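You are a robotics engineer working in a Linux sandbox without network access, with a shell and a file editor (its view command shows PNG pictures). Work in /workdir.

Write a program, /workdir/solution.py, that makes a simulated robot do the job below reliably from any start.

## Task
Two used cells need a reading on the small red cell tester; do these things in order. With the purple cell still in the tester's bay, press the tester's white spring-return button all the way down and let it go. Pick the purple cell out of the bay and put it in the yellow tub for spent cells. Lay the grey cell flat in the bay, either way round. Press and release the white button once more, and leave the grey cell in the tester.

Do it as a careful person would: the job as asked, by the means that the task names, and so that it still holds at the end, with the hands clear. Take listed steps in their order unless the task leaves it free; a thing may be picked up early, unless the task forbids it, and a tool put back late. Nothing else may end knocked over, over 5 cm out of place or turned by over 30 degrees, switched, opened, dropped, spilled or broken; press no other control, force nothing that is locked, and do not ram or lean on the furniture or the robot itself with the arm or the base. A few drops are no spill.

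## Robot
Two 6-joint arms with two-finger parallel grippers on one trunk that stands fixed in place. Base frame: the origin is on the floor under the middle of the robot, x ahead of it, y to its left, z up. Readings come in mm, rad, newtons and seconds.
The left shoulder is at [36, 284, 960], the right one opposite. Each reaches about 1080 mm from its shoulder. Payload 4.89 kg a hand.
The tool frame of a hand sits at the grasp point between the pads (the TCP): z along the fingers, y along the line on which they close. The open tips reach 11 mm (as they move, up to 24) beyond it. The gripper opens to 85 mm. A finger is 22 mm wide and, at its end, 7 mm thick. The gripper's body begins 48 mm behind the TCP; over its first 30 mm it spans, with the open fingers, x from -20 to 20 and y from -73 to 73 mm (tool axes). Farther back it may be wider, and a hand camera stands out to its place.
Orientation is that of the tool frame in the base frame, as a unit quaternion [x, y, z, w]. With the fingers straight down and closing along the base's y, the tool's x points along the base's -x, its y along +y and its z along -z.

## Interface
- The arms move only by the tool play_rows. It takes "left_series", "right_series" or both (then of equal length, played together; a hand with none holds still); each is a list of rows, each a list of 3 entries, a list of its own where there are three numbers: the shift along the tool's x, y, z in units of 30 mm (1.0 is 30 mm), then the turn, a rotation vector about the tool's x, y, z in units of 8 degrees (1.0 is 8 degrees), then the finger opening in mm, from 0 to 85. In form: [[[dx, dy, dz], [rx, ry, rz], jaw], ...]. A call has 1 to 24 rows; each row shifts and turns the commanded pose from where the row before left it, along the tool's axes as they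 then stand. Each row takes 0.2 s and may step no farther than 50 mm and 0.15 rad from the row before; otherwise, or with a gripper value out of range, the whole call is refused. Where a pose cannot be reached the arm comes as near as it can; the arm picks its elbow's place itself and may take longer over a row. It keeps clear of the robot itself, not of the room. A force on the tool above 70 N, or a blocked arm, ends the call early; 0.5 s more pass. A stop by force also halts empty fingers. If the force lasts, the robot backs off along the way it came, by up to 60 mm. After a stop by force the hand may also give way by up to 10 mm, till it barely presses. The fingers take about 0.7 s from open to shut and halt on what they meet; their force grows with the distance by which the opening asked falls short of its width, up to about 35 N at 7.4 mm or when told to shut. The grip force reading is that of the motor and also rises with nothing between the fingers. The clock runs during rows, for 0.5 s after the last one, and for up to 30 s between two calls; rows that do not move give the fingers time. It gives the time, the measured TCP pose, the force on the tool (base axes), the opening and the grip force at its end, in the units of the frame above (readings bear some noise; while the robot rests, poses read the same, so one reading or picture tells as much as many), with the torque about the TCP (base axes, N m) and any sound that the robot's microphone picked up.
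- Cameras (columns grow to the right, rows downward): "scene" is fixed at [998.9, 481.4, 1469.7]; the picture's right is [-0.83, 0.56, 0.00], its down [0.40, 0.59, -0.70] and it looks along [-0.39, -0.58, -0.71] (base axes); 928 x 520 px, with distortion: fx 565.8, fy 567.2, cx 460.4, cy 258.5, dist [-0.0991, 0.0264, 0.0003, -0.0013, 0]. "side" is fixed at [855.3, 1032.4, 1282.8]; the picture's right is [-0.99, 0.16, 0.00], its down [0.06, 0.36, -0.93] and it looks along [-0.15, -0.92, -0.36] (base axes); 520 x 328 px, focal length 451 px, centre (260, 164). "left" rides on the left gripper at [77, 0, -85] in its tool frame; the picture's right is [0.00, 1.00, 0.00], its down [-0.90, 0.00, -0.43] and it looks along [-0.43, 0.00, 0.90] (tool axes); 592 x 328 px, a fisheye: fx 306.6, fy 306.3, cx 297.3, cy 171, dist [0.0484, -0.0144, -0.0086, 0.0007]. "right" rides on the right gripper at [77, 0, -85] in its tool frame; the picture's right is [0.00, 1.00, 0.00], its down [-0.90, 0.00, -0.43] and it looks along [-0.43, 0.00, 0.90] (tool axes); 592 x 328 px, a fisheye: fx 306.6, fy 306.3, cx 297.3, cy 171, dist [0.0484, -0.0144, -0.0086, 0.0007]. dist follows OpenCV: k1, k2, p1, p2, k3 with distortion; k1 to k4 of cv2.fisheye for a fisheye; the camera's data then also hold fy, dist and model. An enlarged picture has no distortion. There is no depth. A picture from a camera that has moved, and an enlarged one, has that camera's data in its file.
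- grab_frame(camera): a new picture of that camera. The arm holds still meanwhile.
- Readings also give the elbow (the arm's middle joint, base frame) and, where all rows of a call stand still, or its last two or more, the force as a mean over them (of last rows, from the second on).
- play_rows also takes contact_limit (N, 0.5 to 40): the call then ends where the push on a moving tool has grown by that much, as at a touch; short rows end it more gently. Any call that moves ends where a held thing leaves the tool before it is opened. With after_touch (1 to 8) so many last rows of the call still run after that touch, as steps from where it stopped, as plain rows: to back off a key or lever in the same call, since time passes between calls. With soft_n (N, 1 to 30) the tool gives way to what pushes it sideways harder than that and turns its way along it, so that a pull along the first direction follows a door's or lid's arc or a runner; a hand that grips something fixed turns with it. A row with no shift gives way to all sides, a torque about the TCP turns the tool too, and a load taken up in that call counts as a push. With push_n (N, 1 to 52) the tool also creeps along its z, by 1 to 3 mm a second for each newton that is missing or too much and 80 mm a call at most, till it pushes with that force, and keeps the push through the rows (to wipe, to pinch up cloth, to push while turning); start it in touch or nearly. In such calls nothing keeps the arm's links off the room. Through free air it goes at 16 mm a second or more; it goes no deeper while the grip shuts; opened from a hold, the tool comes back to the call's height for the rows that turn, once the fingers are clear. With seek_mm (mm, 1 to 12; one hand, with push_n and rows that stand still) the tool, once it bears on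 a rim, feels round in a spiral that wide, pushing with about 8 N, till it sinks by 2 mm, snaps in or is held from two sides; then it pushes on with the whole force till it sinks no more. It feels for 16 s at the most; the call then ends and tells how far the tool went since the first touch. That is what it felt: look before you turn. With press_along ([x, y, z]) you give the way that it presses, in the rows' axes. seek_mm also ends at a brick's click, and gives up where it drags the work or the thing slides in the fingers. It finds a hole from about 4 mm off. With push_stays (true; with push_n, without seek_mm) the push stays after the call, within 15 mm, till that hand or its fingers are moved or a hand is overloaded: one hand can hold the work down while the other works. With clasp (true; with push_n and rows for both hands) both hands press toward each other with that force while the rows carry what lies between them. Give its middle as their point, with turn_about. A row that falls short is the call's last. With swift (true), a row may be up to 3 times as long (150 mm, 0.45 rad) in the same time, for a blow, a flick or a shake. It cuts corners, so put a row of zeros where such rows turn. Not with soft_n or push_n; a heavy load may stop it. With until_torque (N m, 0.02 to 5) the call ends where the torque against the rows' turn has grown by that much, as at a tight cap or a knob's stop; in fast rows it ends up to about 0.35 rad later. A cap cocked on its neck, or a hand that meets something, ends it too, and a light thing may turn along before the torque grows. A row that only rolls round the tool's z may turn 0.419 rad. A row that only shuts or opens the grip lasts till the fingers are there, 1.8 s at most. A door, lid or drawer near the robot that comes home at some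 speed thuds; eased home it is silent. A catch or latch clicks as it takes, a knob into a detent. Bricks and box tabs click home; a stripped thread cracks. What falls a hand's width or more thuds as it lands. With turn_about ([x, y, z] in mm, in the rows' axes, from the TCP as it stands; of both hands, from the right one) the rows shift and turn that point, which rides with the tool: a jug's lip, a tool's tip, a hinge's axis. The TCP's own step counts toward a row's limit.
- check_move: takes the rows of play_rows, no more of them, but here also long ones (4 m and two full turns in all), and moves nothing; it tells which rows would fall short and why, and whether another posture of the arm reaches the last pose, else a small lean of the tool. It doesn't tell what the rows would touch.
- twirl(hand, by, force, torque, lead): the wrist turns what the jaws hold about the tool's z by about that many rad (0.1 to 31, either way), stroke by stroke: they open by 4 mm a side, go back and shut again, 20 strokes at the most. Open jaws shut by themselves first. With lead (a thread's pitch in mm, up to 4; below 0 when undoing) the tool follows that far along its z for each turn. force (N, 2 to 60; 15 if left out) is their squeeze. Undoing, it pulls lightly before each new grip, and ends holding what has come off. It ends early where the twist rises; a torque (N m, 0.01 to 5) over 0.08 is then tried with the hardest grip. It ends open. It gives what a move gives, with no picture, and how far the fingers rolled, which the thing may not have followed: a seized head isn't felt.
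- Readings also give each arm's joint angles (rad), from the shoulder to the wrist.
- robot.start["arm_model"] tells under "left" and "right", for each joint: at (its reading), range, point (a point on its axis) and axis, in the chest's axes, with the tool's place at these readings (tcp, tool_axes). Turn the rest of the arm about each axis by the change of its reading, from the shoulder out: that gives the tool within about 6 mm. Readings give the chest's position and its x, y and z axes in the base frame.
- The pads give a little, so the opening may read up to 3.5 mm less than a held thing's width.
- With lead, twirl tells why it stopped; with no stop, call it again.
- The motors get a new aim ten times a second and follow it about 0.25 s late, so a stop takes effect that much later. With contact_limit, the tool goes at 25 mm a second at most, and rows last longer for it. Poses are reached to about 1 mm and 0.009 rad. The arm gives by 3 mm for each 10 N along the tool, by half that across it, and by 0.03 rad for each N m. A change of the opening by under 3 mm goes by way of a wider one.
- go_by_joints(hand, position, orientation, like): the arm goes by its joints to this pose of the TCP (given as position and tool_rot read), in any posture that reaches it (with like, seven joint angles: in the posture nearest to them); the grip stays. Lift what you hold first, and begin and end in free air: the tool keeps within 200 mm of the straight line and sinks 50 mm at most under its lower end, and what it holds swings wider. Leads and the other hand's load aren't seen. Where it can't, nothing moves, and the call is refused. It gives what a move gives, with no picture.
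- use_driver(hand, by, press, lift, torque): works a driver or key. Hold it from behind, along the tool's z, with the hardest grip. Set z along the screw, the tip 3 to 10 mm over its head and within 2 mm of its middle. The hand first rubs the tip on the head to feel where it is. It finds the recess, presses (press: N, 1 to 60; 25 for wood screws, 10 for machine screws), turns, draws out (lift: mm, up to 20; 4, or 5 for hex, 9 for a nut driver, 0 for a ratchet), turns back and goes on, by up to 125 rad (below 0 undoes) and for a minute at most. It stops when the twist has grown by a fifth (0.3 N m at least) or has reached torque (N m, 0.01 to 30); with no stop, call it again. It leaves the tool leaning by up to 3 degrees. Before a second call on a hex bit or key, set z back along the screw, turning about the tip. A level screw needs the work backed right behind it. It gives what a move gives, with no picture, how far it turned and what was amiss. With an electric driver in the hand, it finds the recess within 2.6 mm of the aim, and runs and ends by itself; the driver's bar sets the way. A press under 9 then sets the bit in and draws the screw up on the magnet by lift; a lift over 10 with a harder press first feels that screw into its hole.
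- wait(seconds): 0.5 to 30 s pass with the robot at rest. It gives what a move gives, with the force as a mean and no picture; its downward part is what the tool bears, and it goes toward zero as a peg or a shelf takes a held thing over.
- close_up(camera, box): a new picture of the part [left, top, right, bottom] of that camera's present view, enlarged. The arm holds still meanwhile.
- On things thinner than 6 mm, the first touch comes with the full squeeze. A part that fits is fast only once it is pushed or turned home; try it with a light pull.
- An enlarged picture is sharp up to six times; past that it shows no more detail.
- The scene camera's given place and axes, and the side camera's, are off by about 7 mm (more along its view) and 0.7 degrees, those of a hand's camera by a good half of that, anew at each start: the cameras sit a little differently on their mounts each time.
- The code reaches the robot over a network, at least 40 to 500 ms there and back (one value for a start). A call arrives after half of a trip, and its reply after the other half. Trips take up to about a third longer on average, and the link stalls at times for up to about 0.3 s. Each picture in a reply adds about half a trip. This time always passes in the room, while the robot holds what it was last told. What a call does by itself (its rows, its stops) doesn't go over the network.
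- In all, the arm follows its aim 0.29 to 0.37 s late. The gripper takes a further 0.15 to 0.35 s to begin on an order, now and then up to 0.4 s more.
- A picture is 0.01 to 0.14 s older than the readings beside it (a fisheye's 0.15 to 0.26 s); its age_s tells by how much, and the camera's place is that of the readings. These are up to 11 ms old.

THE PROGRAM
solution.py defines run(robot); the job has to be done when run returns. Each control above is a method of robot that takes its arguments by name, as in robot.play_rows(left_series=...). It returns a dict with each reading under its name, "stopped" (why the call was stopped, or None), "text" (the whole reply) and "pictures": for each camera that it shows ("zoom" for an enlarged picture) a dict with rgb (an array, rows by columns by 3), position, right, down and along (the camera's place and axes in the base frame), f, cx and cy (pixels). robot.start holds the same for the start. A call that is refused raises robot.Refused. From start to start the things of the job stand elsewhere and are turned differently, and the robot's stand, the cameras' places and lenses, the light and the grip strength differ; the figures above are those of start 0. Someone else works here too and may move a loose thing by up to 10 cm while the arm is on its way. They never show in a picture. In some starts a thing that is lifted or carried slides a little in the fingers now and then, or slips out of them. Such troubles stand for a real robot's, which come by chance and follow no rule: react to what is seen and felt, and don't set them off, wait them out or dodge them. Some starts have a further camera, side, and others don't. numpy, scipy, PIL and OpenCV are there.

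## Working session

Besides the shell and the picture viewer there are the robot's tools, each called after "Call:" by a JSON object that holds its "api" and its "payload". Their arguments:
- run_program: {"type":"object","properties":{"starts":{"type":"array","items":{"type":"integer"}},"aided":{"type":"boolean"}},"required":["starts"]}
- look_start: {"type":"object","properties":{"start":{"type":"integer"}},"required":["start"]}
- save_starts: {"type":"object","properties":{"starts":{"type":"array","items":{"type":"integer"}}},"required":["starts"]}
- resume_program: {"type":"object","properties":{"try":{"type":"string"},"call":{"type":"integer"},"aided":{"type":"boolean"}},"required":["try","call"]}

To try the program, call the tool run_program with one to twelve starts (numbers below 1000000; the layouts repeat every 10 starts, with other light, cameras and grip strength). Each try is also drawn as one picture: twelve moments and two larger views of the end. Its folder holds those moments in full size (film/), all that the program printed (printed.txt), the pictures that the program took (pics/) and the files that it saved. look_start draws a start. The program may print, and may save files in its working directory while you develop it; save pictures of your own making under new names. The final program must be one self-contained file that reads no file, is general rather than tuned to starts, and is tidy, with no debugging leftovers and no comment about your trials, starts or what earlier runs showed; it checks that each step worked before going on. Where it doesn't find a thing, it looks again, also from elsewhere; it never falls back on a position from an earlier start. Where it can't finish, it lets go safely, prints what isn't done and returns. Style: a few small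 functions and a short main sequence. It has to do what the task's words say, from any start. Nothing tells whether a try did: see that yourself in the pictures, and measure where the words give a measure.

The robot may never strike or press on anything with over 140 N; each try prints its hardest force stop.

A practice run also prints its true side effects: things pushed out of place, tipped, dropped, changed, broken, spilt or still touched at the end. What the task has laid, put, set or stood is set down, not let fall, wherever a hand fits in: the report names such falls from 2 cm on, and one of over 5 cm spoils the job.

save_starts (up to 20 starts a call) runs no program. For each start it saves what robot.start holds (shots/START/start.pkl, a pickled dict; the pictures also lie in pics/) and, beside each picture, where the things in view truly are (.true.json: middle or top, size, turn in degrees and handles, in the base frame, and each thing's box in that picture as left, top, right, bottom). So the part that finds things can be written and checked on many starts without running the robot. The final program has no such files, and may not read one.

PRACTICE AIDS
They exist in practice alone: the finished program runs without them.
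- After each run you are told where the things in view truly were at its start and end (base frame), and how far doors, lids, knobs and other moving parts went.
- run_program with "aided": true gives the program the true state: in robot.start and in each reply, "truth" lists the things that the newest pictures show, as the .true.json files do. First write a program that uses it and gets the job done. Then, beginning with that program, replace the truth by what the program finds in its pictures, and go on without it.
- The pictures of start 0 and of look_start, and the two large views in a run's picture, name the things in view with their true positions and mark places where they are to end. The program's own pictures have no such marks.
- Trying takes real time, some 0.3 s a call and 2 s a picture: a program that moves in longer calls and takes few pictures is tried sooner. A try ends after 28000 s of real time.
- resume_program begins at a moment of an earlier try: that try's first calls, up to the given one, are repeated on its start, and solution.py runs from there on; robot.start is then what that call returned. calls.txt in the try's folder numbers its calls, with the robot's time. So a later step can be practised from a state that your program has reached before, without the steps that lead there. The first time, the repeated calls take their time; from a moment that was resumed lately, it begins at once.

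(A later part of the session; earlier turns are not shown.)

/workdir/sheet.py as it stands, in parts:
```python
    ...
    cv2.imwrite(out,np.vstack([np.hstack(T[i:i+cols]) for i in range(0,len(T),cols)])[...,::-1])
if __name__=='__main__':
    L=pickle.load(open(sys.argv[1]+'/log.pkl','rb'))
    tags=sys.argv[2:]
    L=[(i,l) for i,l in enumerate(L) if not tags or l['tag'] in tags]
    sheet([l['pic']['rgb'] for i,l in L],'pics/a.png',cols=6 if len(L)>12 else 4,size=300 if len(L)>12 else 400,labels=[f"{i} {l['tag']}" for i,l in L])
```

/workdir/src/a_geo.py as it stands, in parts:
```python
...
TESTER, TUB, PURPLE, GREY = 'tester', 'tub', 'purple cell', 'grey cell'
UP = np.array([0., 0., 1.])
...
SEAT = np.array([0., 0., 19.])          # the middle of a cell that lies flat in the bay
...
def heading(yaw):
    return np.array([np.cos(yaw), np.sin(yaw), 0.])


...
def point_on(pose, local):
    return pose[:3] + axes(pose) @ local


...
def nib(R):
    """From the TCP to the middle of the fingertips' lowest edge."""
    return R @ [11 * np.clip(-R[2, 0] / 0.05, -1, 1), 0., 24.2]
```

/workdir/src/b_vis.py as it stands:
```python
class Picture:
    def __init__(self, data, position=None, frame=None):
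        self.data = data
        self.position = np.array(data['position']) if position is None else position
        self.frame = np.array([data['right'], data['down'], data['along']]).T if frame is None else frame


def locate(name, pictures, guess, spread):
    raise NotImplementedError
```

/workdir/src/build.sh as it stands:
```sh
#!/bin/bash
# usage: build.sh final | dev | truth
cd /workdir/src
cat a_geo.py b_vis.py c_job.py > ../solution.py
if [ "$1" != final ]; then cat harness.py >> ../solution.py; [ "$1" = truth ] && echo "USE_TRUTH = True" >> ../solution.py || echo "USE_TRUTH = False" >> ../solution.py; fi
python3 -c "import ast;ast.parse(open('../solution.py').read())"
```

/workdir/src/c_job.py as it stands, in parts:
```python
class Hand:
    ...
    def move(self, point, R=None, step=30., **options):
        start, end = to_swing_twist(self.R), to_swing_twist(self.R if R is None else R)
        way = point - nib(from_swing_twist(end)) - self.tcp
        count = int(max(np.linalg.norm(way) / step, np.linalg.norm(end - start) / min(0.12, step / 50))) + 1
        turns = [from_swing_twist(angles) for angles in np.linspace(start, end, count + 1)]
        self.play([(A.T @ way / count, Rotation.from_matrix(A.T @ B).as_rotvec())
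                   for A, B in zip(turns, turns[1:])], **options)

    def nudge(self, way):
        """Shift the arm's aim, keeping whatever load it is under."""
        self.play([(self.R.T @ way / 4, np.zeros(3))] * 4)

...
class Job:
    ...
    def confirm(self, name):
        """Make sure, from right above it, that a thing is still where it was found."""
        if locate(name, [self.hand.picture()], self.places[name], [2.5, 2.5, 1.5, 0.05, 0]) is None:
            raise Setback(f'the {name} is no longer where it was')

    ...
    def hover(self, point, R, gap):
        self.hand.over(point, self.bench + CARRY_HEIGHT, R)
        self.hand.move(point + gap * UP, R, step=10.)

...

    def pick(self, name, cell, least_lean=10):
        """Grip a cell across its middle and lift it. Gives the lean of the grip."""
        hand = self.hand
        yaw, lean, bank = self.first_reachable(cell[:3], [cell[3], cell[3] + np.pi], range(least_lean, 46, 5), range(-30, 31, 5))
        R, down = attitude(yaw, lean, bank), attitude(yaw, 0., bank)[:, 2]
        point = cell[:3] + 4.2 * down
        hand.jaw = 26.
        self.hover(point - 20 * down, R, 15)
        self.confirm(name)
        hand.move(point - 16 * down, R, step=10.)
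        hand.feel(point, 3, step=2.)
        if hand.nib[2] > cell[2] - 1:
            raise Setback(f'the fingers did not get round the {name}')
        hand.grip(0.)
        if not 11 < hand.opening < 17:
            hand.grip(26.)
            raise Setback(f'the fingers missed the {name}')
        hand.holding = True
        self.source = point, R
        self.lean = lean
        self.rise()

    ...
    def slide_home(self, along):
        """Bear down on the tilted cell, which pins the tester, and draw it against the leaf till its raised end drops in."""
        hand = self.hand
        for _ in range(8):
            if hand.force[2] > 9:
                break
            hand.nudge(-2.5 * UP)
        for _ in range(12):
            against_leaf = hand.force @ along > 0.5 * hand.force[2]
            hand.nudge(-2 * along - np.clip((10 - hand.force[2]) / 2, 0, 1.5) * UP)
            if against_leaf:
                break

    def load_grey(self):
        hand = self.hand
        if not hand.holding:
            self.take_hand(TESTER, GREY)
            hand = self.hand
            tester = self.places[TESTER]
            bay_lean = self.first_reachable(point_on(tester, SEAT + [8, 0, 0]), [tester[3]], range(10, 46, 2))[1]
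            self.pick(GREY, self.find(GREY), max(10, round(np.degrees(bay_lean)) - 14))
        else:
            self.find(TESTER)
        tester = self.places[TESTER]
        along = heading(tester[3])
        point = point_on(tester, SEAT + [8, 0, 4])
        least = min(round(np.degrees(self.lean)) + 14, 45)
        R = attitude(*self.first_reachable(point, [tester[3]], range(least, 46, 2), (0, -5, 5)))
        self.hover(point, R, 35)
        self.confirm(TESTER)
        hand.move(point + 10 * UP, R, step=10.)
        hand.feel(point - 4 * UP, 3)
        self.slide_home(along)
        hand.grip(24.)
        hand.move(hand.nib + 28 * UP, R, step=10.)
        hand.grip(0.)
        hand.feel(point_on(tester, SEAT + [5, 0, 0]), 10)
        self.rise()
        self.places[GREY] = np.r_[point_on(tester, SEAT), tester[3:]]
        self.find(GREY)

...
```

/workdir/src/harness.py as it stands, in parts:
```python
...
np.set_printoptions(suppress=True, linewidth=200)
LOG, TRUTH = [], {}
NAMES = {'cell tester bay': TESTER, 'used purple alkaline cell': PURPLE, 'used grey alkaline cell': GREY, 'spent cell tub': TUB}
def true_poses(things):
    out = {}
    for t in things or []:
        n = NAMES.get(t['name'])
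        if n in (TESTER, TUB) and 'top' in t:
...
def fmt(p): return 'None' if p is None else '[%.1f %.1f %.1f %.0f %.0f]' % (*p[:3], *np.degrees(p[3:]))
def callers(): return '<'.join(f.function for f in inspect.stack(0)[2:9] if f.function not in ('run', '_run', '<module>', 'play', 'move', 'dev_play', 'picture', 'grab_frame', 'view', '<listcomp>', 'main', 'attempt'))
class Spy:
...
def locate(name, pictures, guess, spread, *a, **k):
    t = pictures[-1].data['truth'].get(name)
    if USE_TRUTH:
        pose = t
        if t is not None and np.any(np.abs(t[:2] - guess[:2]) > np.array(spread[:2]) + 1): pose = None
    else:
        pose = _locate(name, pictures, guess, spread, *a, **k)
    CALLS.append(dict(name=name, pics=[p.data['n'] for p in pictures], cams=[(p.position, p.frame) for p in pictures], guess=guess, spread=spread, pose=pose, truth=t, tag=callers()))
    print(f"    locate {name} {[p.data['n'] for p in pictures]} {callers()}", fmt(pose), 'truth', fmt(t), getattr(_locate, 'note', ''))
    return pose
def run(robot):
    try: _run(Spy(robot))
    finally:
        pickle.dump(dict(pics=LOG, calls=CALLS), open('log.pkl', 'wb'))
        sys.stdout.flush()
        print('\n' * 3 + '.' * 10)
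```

Call:
{"api": "run_program", "payload": {"starts": [7], "aided": true}}

```text
start 7: the program ran to its end; ended at 193 s after 89 calls; force stops 0; side effects: none; picture: runs/012_start7/film.png
truly, at the start (base frame, mm): cell tester test button middle [913.0, 33.0, 773.0], slid to -0.0 (shut 0.0, open 2.0); used purple alkaline cell middle [962.0, 50.0, 776.0], turned -90.0 degrees; spent cell tub top [918.0, 274.0, 752.0], turned -161.0 degrees; used grey alkaline cell middle [835.0, -155.0, 757.0], turned -74.0 degrees; cell tester bay top [962.0, 50.0, 762.0], turned -90.0 degrees; spent cell tub middle [918.0, 274.0, 775.0], turned -161.0 degrees; spent alkaline cell middle [910.0, 298.0, 759.0], turned -161.0 degrees; spent alkaline cell middle [915.0, 282.0, 759.0], turned -161.0 degrees
truly, at the end (base frame, mm): cell tester test button middle [912.0, 33.0, 773.0], slid to -0.0 (shut 0.0, open 2.0); used purple alkaline cell middle [927.0, 248.0, 759.0], turned 19.0 degrees; spent cell tub top [918.0, 274.0, 752.0], turned -161.0 degrees; used grey alkaline cell middle [961.0, 51.0, 775.0], turned 0.0 degrees; cell tester bay top [961.0, 50.0, 762.0], turned -90.0 degrees; spent cell tub middle [918.0, 274.0, 775.0], turned -161.0 degrees; spent alkaline cell middle [910.0, 299.0, 759.0], turned -159.0 degrees; spent alkaline cell middle [915.0, 284.0, 759.0], turned -158.0 degrees
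truly, parts that move: cell tester test button slides from 0 (shut) to 2 (open) mm: -0 at the start, -0 to 2.3 on the way, -0 at the end; contact leaf slides from 0 (shut) to 3 (open) mm: -0 at the start, -0 to 1.9 on the way, 1.1 at the end; speed knob turns from 0 (shut) to 270 (open) degrees: 0 at the start, 0 to 0 on the way, 0 at the end; fan rig shaft turns from 0 (shut) to 360 (open) degrees: 0 at the start, 0 to 0 on the way, 0 at the end; fan rig switch slides from 0 (shut) to 8 (open) mm: 0 at the start, 0 to 0 on the way, 0 at the end; parts scale tare button slides from 0 (shut) to 2 (open) mm: -0 at the start, -0 to -0 on the way, -0 at the end; top pedestal drawer slides from 0 (shut) to 455 (open) mm: 0 at the start, 0 to 0 on the way, 0 at the end
load_grey<_run_code [964.6  50.5 770.7] F [ 2.   0.6 10. ] w 14.2  
 142.1 l nudge<slide_home<load_grey<_run_code [962.6  50.5 770.3] F [ 4.1 -0.2  8.3] w 14.2  
 144.2 l nudge<slide_home<load_grey<_run_code [961.1  50.9 768.2] F [ 4.3 -1.4  6.1] w 14.2  
 146.4 l nudge<slide_home<load_grey<_run_code [960.2  50.9 768.5] F [ 5.7 -0.3  8.3] w 14.2  
 148.6 l grip<load_grey<_run_code<_run_module_as_main [960.2  50.9 768.6] F [ 0.4 -0.   0.2] w 23.9  
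 150.5 l load_grey<_run_code<_run_module_as_main [957.6  50.6 790.2] F [-0.1  0.   0.3] w 23.9  
 152.3 l grip<load_grey<_run_code<_run_module_as_main [957.6  50.6 790.1] F [-0.1  0.1 -0. ] w 0.0  
 155.6 l feel<load_grey<_run_code           [963.5  49.9 781.5] F [ 1.3 -1.4  2.1] w 0.0 stopped in row 14  
 157.9 l over<rise<load_grey                [962.5  51.5 818.5] F [-0.2  0.1  0. ] w 0.0  
 162.7 l find<load_grey                     [949.1  67.  839.9] F [-0.2 -0.1 -0. ] w 84.8  
      truth: grey cell [960.0 51.0 774.0 0 12] pic 20
    locate grey cell [20] find<load_grey<_run_code<_run_module_as_main [960.0 51.0 774.0 0 12] truth [960.0 51.0 774.0 0 12] 
 167.5 l find<load_grey                     [928.3  56.8 835.6] F [-0.1 -0.2  0.2] w 84.8  
    locate grey cell [20, 21] find<load_grey<_run_code<_run_module_as_main [960.0 51.0 774.0 0 12] truth [960.0 51.0 774.0 0 12] 
 172.4 l find<press_button                  [949.   65.6 838.8] F [0.2 0.  0.1] w 84.8  
    locate tester [22] find<press_button<_run_code<_run_module_as_main [961.0 50.0 750.0 0 0] truth [961.0 50.0 750.0 0 0] 
 177.2 l find<press_button                  [924.3  57.8 836.5] F [-0.2  0.4  0.2] w 84.8  
    locate tester [22, 23] find<press_button<_run_code<_run_module_as_main [961.0 50.0 750.0 0 0] truth [961.0 50.0 750.0 0 0] 
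 179.1 l over<hover<press_button            [912.5  34.  819.4] F [-0.2  0.1 -0.1] w 0.0  
 180.6 l hover<press_button<_run_code       [911.8  32.2 812.1] F [0. 0. 0.] w 0.0  
    locate tester [24] confirm<press_button<_run_code<_run_module_as_main [961.0 50.0 750.0 0 0] truth [961.0 50.0 750.0 0 0] 
 182.9 l press_button<_run_code<_run_module_as_main [911.4  32.2 781.9] F [ 0.2  0.2 -0.2] w 0.0  
 186.0 l feel<press_button<_run_code        [912.6  33.8 774.3] F [ 2.2 -0.3  1.7] w 0.0 stopped in row 13  click, click
 188.3 l over<rise<press_button             [911.5  33.  818.2] F [-0.1 -0.1  0.1] w 0.0  
 192.9 l park<_run_code<_run_module_as_main [ 601.9  254.7 1053.6] F [-0.4  0.4  0.2] w 85.4  



..........
```

```bash
cd /workdir; sed -i "s/'main', 'attempt')/'main', 'attempt', '_run_code', '_run_module_as_main')/" src/harness.py; sed 's/<_run_code//;s/<_run_module_as_main//' runs/012_start7/printed.txt | grep -v "locate" | cut -c1-150 | sed -n 8,62p; cat > sheet2.py <<'EOF'
import pickle,sys,cv2,numpy as np
def grid(ims,out='pics/a.png',cols=4,w=470,labels=None,gamma=0.8):
    T=[];h=int(round(w*ims[0].shape[0]/ims[0].shape[1]))
    for k,im in enumerate(ims):
        t=(255*(cv2.resize(im,(w,h),interpolation=cv2.INTER_AREA if w<im.shape[1] else cv2.INTER_CUBIC)/255.)**gamma).astype(np.uint8).copy()
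        if labels: cv2.putText(t,str(labels[k]),(4,14),0,0.45,(255,255,0))
        T.append(t)
    while len(T)%cols:T.append(T[0]*0)
    cv2.imwrite(out,np.vstack([np.hstack(T[i:i+cols]) for i in range(0,len(T),cols)])[...,::-1])
if __name__=='__main__':
    L=pickle.load(open(sys.argv[1]+'/log.pkl','rb'))['pics']
    if sys.argv[2:]: L=[L[int(i)] for i in sys.argv[2:]]
    grid([l['rgb'] for l in L],labels=[f"{l['n']} {l['tag'][:40]}" for l in L],cols=4 if len(L)>6 else 3 if len(L)>4 else 2,w=470 if len(L)>6 else 592 if len(L)>4 else 800)
EOF
python3 sheet2.py runs/012_start7
```

```text
  34.1 l press_button<first_press [911.8  33.4 781.2] F [-0.1  0.  -0.2] w 0.2  
  37.3 l feel<press_button<first_press      [914.3  33.4 774.5] F [0.  0.4 1.3] w 0.2 stopped in row 13  click
  39.7 l over<rise<press_button<first_press [913.9  32.5 819.2] F [-0.1 -0.1  0.2] w 0.2  
  44.4 l find<bin_purple                    [949.2  69.5 838.7] F [ 0.1 -0.2 -0.1] w 85.4  
  49.3 l find<bin_purple                    [926.7  56.2 834.9] F [ 0.  -0.2 -0.5] w 85.4  
  53.6 l over<hover<pick<bin_purple         [959.8  49.6 819.7] F [-0.2 -0.1  0.2] w 25.5  
  55.3 l hover<pick<bin_purple              [958.9  51.  806.2] F [-0.2 -0.2  0.1] w 25.5  
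  57.2 l pick<bin_purple          [959.   50.3 788. ] F [-0.3  0.  -0.1] w 25.5  
  60.3 l feel<pick<bin_purple               [963.2  49.  772.3] F [ 0.  -0.2  0.2] w 25.5  
  62.0 l grip<pick<bin_purple     [963.2  49.  772.3] F [-0.2 -0.1 -0.1] w 14.4  
  64.4 l over<rise<pick<bin_purple          [965.2  48.3 820.5] F [-0.3  0.1 -0.2] w 14.4  
  67.5 l find<bin_purple                    [898.6 276.6 839.4] F [-0.2  0.4 -0.1] w 14.4  
      truth: purple cell [905.0 296.0 844.0 -104 23] pic 11
  72.4 l find<bin_purple                    [891.7 275.2 838.6] F [ 0.2  0.3 -0.4] w 14.4  
      truth: purple cell [892.0 275.0 842.0 0 18] pic 12
  74.5 l over<hover<drop_in_tub<bin_purple  [916.3 274.3 821.3] F [-0.   0.1 -0. ] w 14.4  
  76.0 l hover<drop_in_tub<bin_purple       [917.6 274.2 820.2] F [ 0.1 -0.3 -0.4] w 14.4  
      truth: purple cell [917.0 274.0 824.0 19 14] pic 13
  80.8 l feel<drop_in_tub<bin_purple        [919.8 273.4 765.9] F [-0.4 -0.1  1.6] w 14.4 stopped in row 21  
  82.4 l grip<drop_in_tub<bin_purple [919.7 273.4 765.9] F [0.  0.1 0.3] w 21.8  
  84.9 l over<rise<drop_in_tub<bin_purple   [920.2 272.9 819.5] F [-0.1 -0.   0.2] w 22.2  
  90.1 l bin_purple                         [905.5 277.2 840.7] F [-0.1 -0.1  0.1] w 85.3  
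      truth: purple cell [927.0 248.0 759.0 19 180] pic 14
  94.7 l find<load_grey                     [ 826.9 -126.7  840.6] F [ 0.1 -0.2  0.2] w 85.3  
  99.4 l find<load_grey                     [ 805.1 -144.8  836.4] F [ 0.2 -0.1 -0. ] w 85.3  
 103.0 l over<hover<pick<load_grey          [ 835.  -154.   819.7] F [-0.1 -0.2  0.2] w 26.2  
 105.2 l hover<pick<load_grey               [ 835.  -155.6  788.7] F [ 0.4  0.2 -0.2] w 26.2  
 107.0 l pick<load_grey           [ 836.  -155.8  768.1] F [ 0.   0.1 -0.3] w 26.2  
 110.0 l feel<pick<load_grey                [ 833.4 -154.   752.4] F [ 0.1  0.  -0. ] w 26.2  
 111.9 l grip<pick<load_grey      [ 833.4 -154.   752.5] F [-0.1 -0.2  0.1] w 14.8  
 114.7 l over<rise<pick<load_grey           [ 833.2 -153.9  819.1] F [ 0.   0.1 -0.2] w 14.8  
 118.5 l over<hover<load_grey               [969.3  47.6 819.8] F [ 0.2  0.  -0.2] w 14.8  
 120.2 l hover<load_grey          [970.4  51.6 808.8] F [-0.1  0.  -0.3] w 14.8  
      truth: grey cell [971.0 52.0 814.0 0 14] pic 19
 122.2 l load_grey [971.3  49.9 782.5] F [ 0.1  0.1 -0.4] w 14.8  
 124.9 l feel<load_grey           [970.   50.2 773.6] F [-1.4  0.1  1.1] w 14.8 stopped in row 10  
 127.1 l nudge<slide_home<load_grey [969.2  50.8 773.4] F [-0.8  0.1  3.2] w 14.8  
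 129.2 l nudge<slide_home<load_grey [969.6  50.5 772.7] F [-1.1  0.3  5.2] w 14.2  
 131.4 l nudge<slide_home<load_grey [969.7  50.6 771.7] F [-3.6 -0.2  8.4] w 14.2  
 133.5 l nudge<slide_home<load_grey [969.6  50.6 771.7] F [ 0.1 -0.9 10.6] w 14.2  
 135.7 l nudge<slide_home<load_grey [969.3  50.8 771.7] F [ 1.9 -0.4 11.8] w 14.2  
 137.8 l nudge<slide_home<load_grey [966.1  50.7 770.9] F [ 2.1  0.6 10.6] w 14.2  
 139.9 l nudge<slide_home<load_grey [964.6  50.5 770.7] F [ 2.   0.6 10. ] w 14.2  
 142.1 l nudge<slide_home<load_grey [962.6  50.5 770.3] F [ 4.1 -0.2  8.3] w 14.2  
 144.2 l nudge<slide_home<load_grey [961.1  50.9 768.2] F [ 4.3 -1.4  6.1] w 14.2  
 146.4 l nudge<slide_home<load_grey [960.2  50.9 768.5] F [ 5.7 -0.3  8.3] w 14.2  
 148.6 l grip<load_grey [960.2  50.9 768.6] F [ 0.4 -0.   0.2] w 23.9  
 150.5 l load_grey [957.6  50.6 790.2] F [-0.1  0.   0.3] w 23.9  
 152.3 l grip<load_grey [957.6  50.6 790.1] F [-0.1  0.1 -0. ] w 0.0  
 155.6 l feel<load_grey           [963.5  49.9 781.5] F [ 1.3 -1.4  2.1] w 0.0 stopped in row 14  
 157.9 l over<rise<load_grey                [962.5  51.5 818.5] F [-0.2  0.1  0. ] w 0.0  
 162.7 l find<load_grey                     [949.1  67.  839.9] F [-0.2 -0.1 -0. ] w 84.8  
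      truth: grey cell [960.0 51.0 774.0 0 12] pic 20
 167.5 l find<load_grey                     [928.3  56.8 835.6] F [-0.1 -0.2  0.2] w 84.8  
 172.4 l find<press_button                  [949.   65.6 838.8] F [0.2 0.  0.1] w 84.8  
```

View /workdir/pics/a.png

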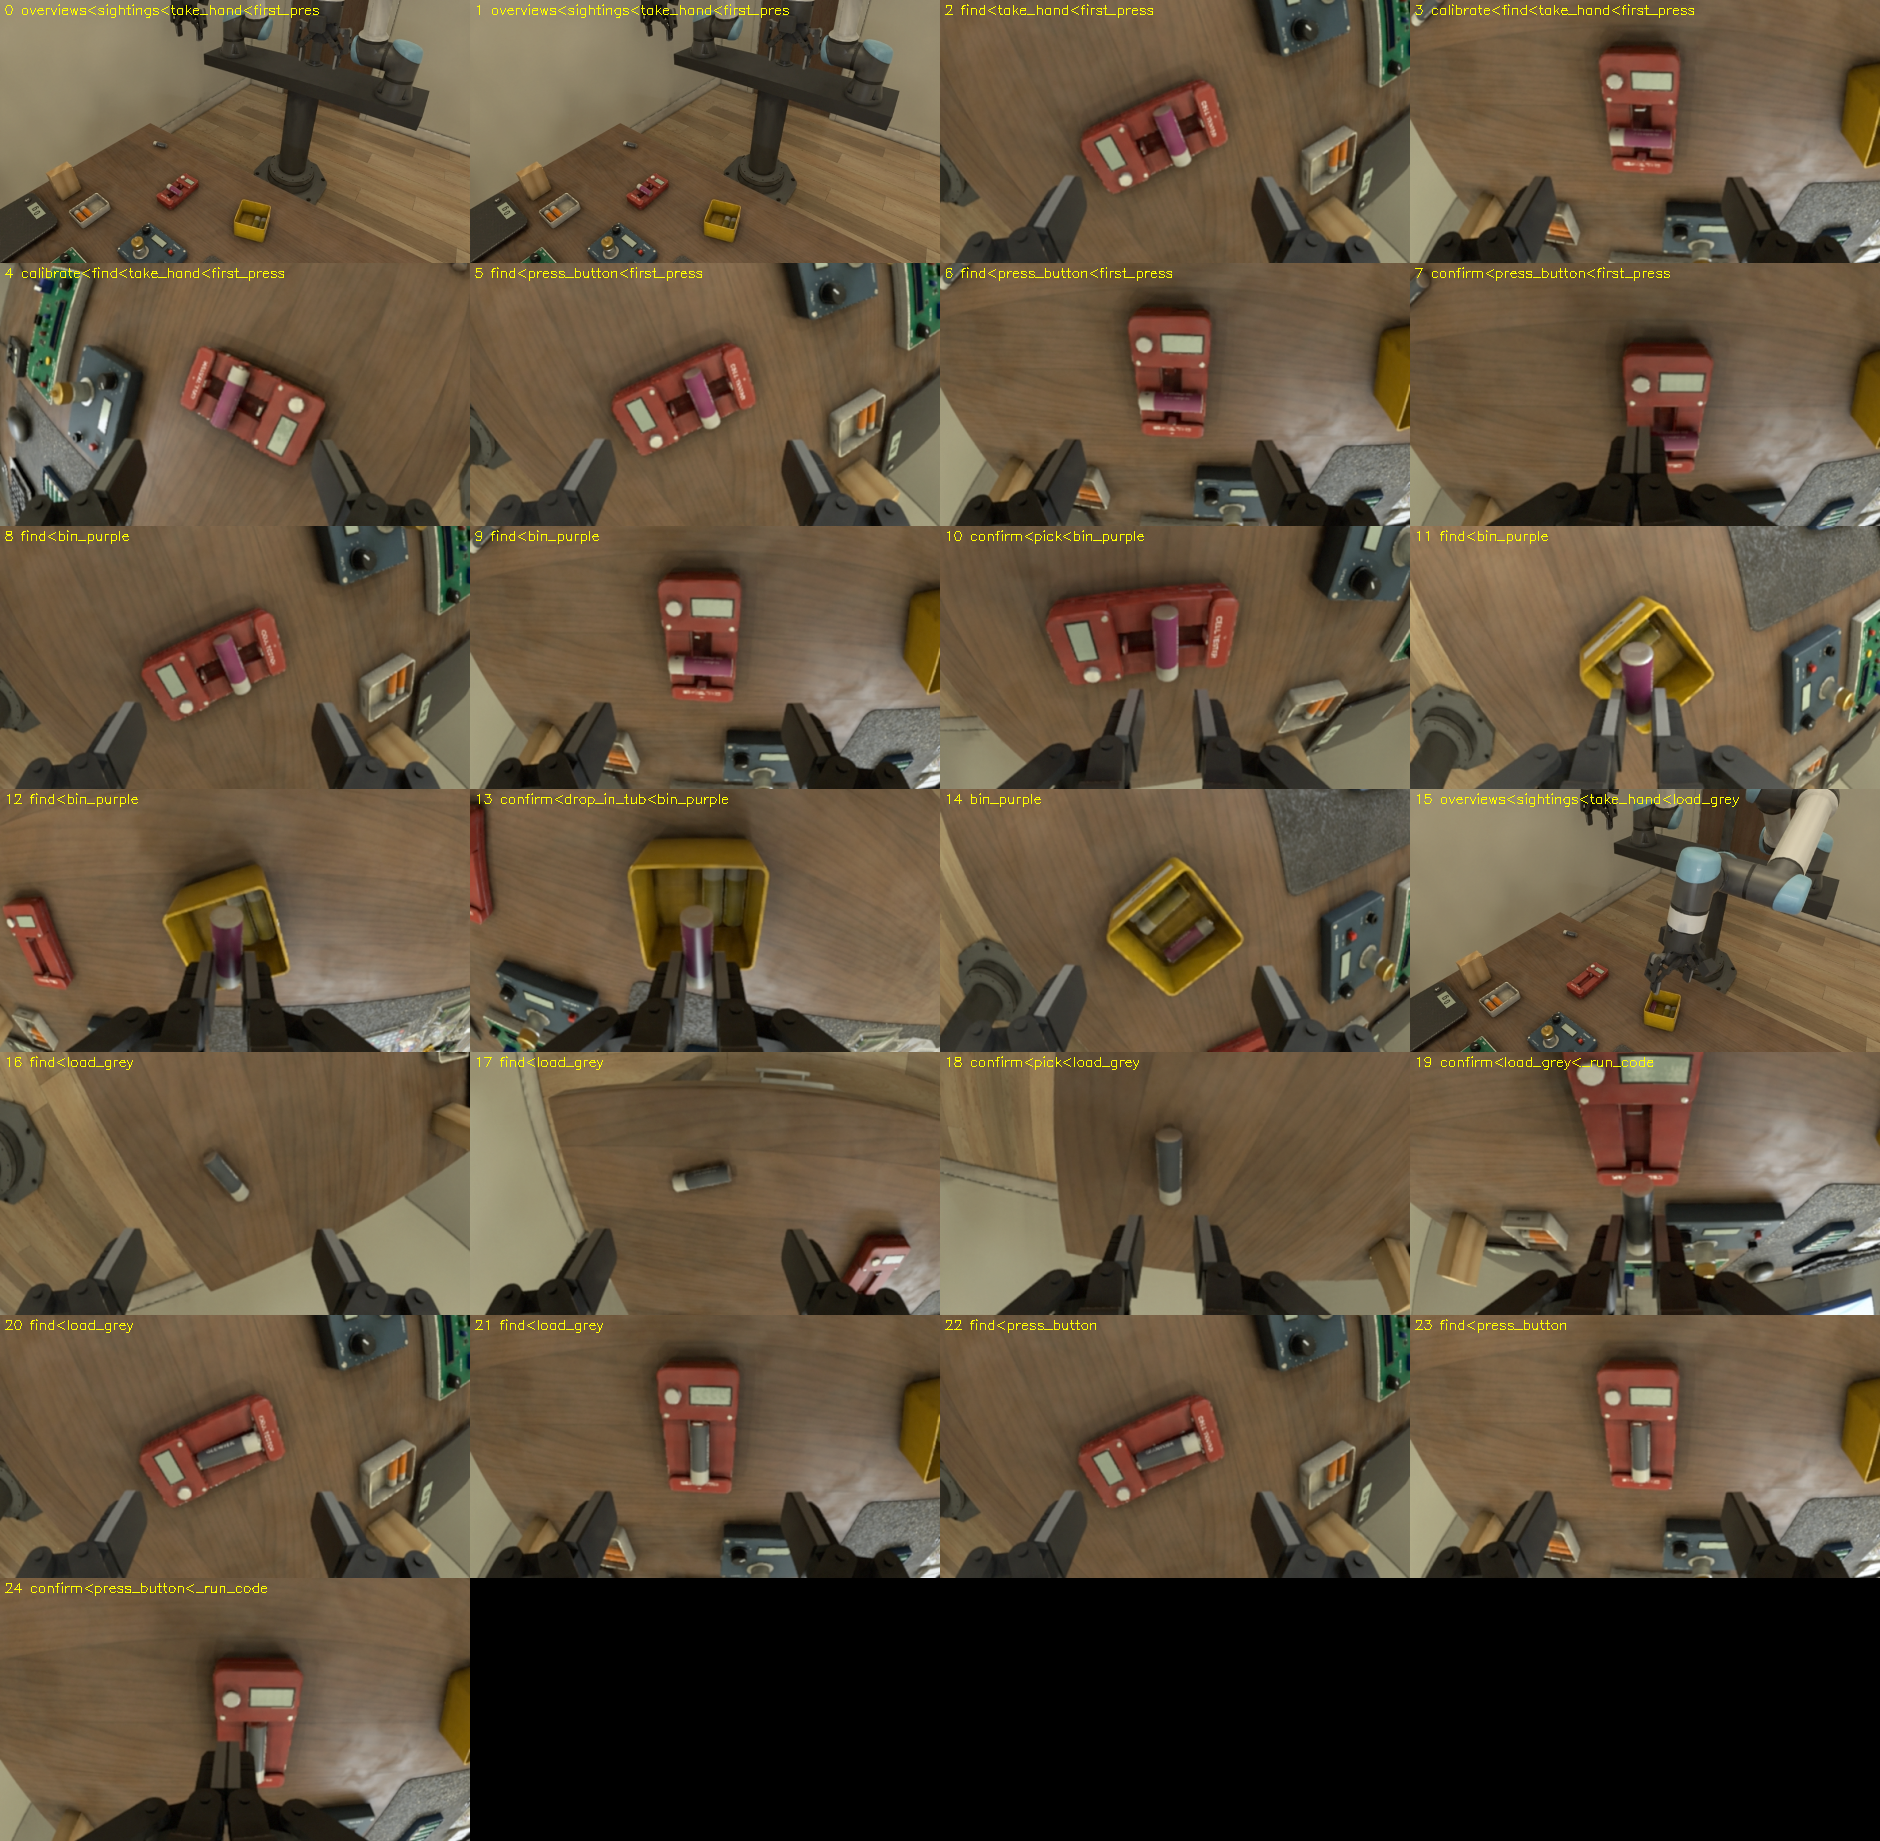

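```bash
cd /workdir/src; python3 - <<'EOF'
s=open('c_job.py').read()
s=s.replace("def pick(self, name, cell, least_lean=10):","def pick(self, name, cell, least_lean=10, ahead=0.):")
s=s.replace("point = cell[:3] + 4.2 * down","point = cell[:3] + 4.2 * down + ahead * heading(yaw)")
s=s.replace("max(10, round(np.degrees(bay_lean)) - 14))","max(10, round(np.degrees(bay_lean)) - 17), 8.)")
s=s.replace("SEAT + [8, 0, 0]), [tester[3]]","SEAT + [15, 0, 2]), [tester[3]]")
s=s.replace("point = point_on(tester, SEAT + [8, 0, 4])","point = point_on(tester, SEAT + [15, 0, 6])")
s=s.replace("round(np.degrees(self.lean)) + 14, 45)","round(np.degrees(self.lean)) + 17, 45)")
s=s.replace("""        self.hover(point, R, 35)
        self.confirm(TESTER)
        hand.move(point + 10 * UP, R, step=10.)
""","""        self.hover(point, R, 20)
        self.confirm(TESTER)
""")
s=s.replace("""        for _ in range(12):
            against_leaf = hand.force @ along > 0.5 * hand.force[2]
            hand.nudge(-2 * along - np.clip((10 - hand.force[2]) / 2, 0, 1.5) * UP)
            if against_leaf:
                break
""","""        against_leaf = 0
        for _ in range(12):
            hand.nudge(-2 * along - np.clip((10 - hand.force[2]) / 2, 0, 1.5) * UP)
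            against_leaf += hand.force @ along > 0.5 * hand.force[2]
            if against_leaf > 2 or against_leaf and hand.nib[2] < self.bench + 19.5:
                break
""")
s=s.replace("SEAT + [5, 0, 0]), 10)","SEAT + [10, 0, -3]), 12)")
open('c_job.py','w').write(s)
h=open('harness.py').read()
h=h.replace("LOG, TRUTH = [], {}","""LOG, TRUTH = [], {}
import builtins
TRACE = open('trace.txt', 'w')
def print(*a, **k):
    builtins.print(*a, file=TRACE, flush=True)
    if sys._getframe(1).f_code.co_name not in ('dev_play', 'locate', 'grab_frame'): builtins.print(*a)""")
h=h.replace("        pose = t\n","        pose = t if pictures[-1].data['camera'] != 'scene' else None\n")
h=h.replace("""        sys.stdout.flush()
        print('\\n' * 3 + '.' * 10)
""","")
open('harness.py','w').write(h)
EOF
./build.sh truth
```

```text
(no output)
```

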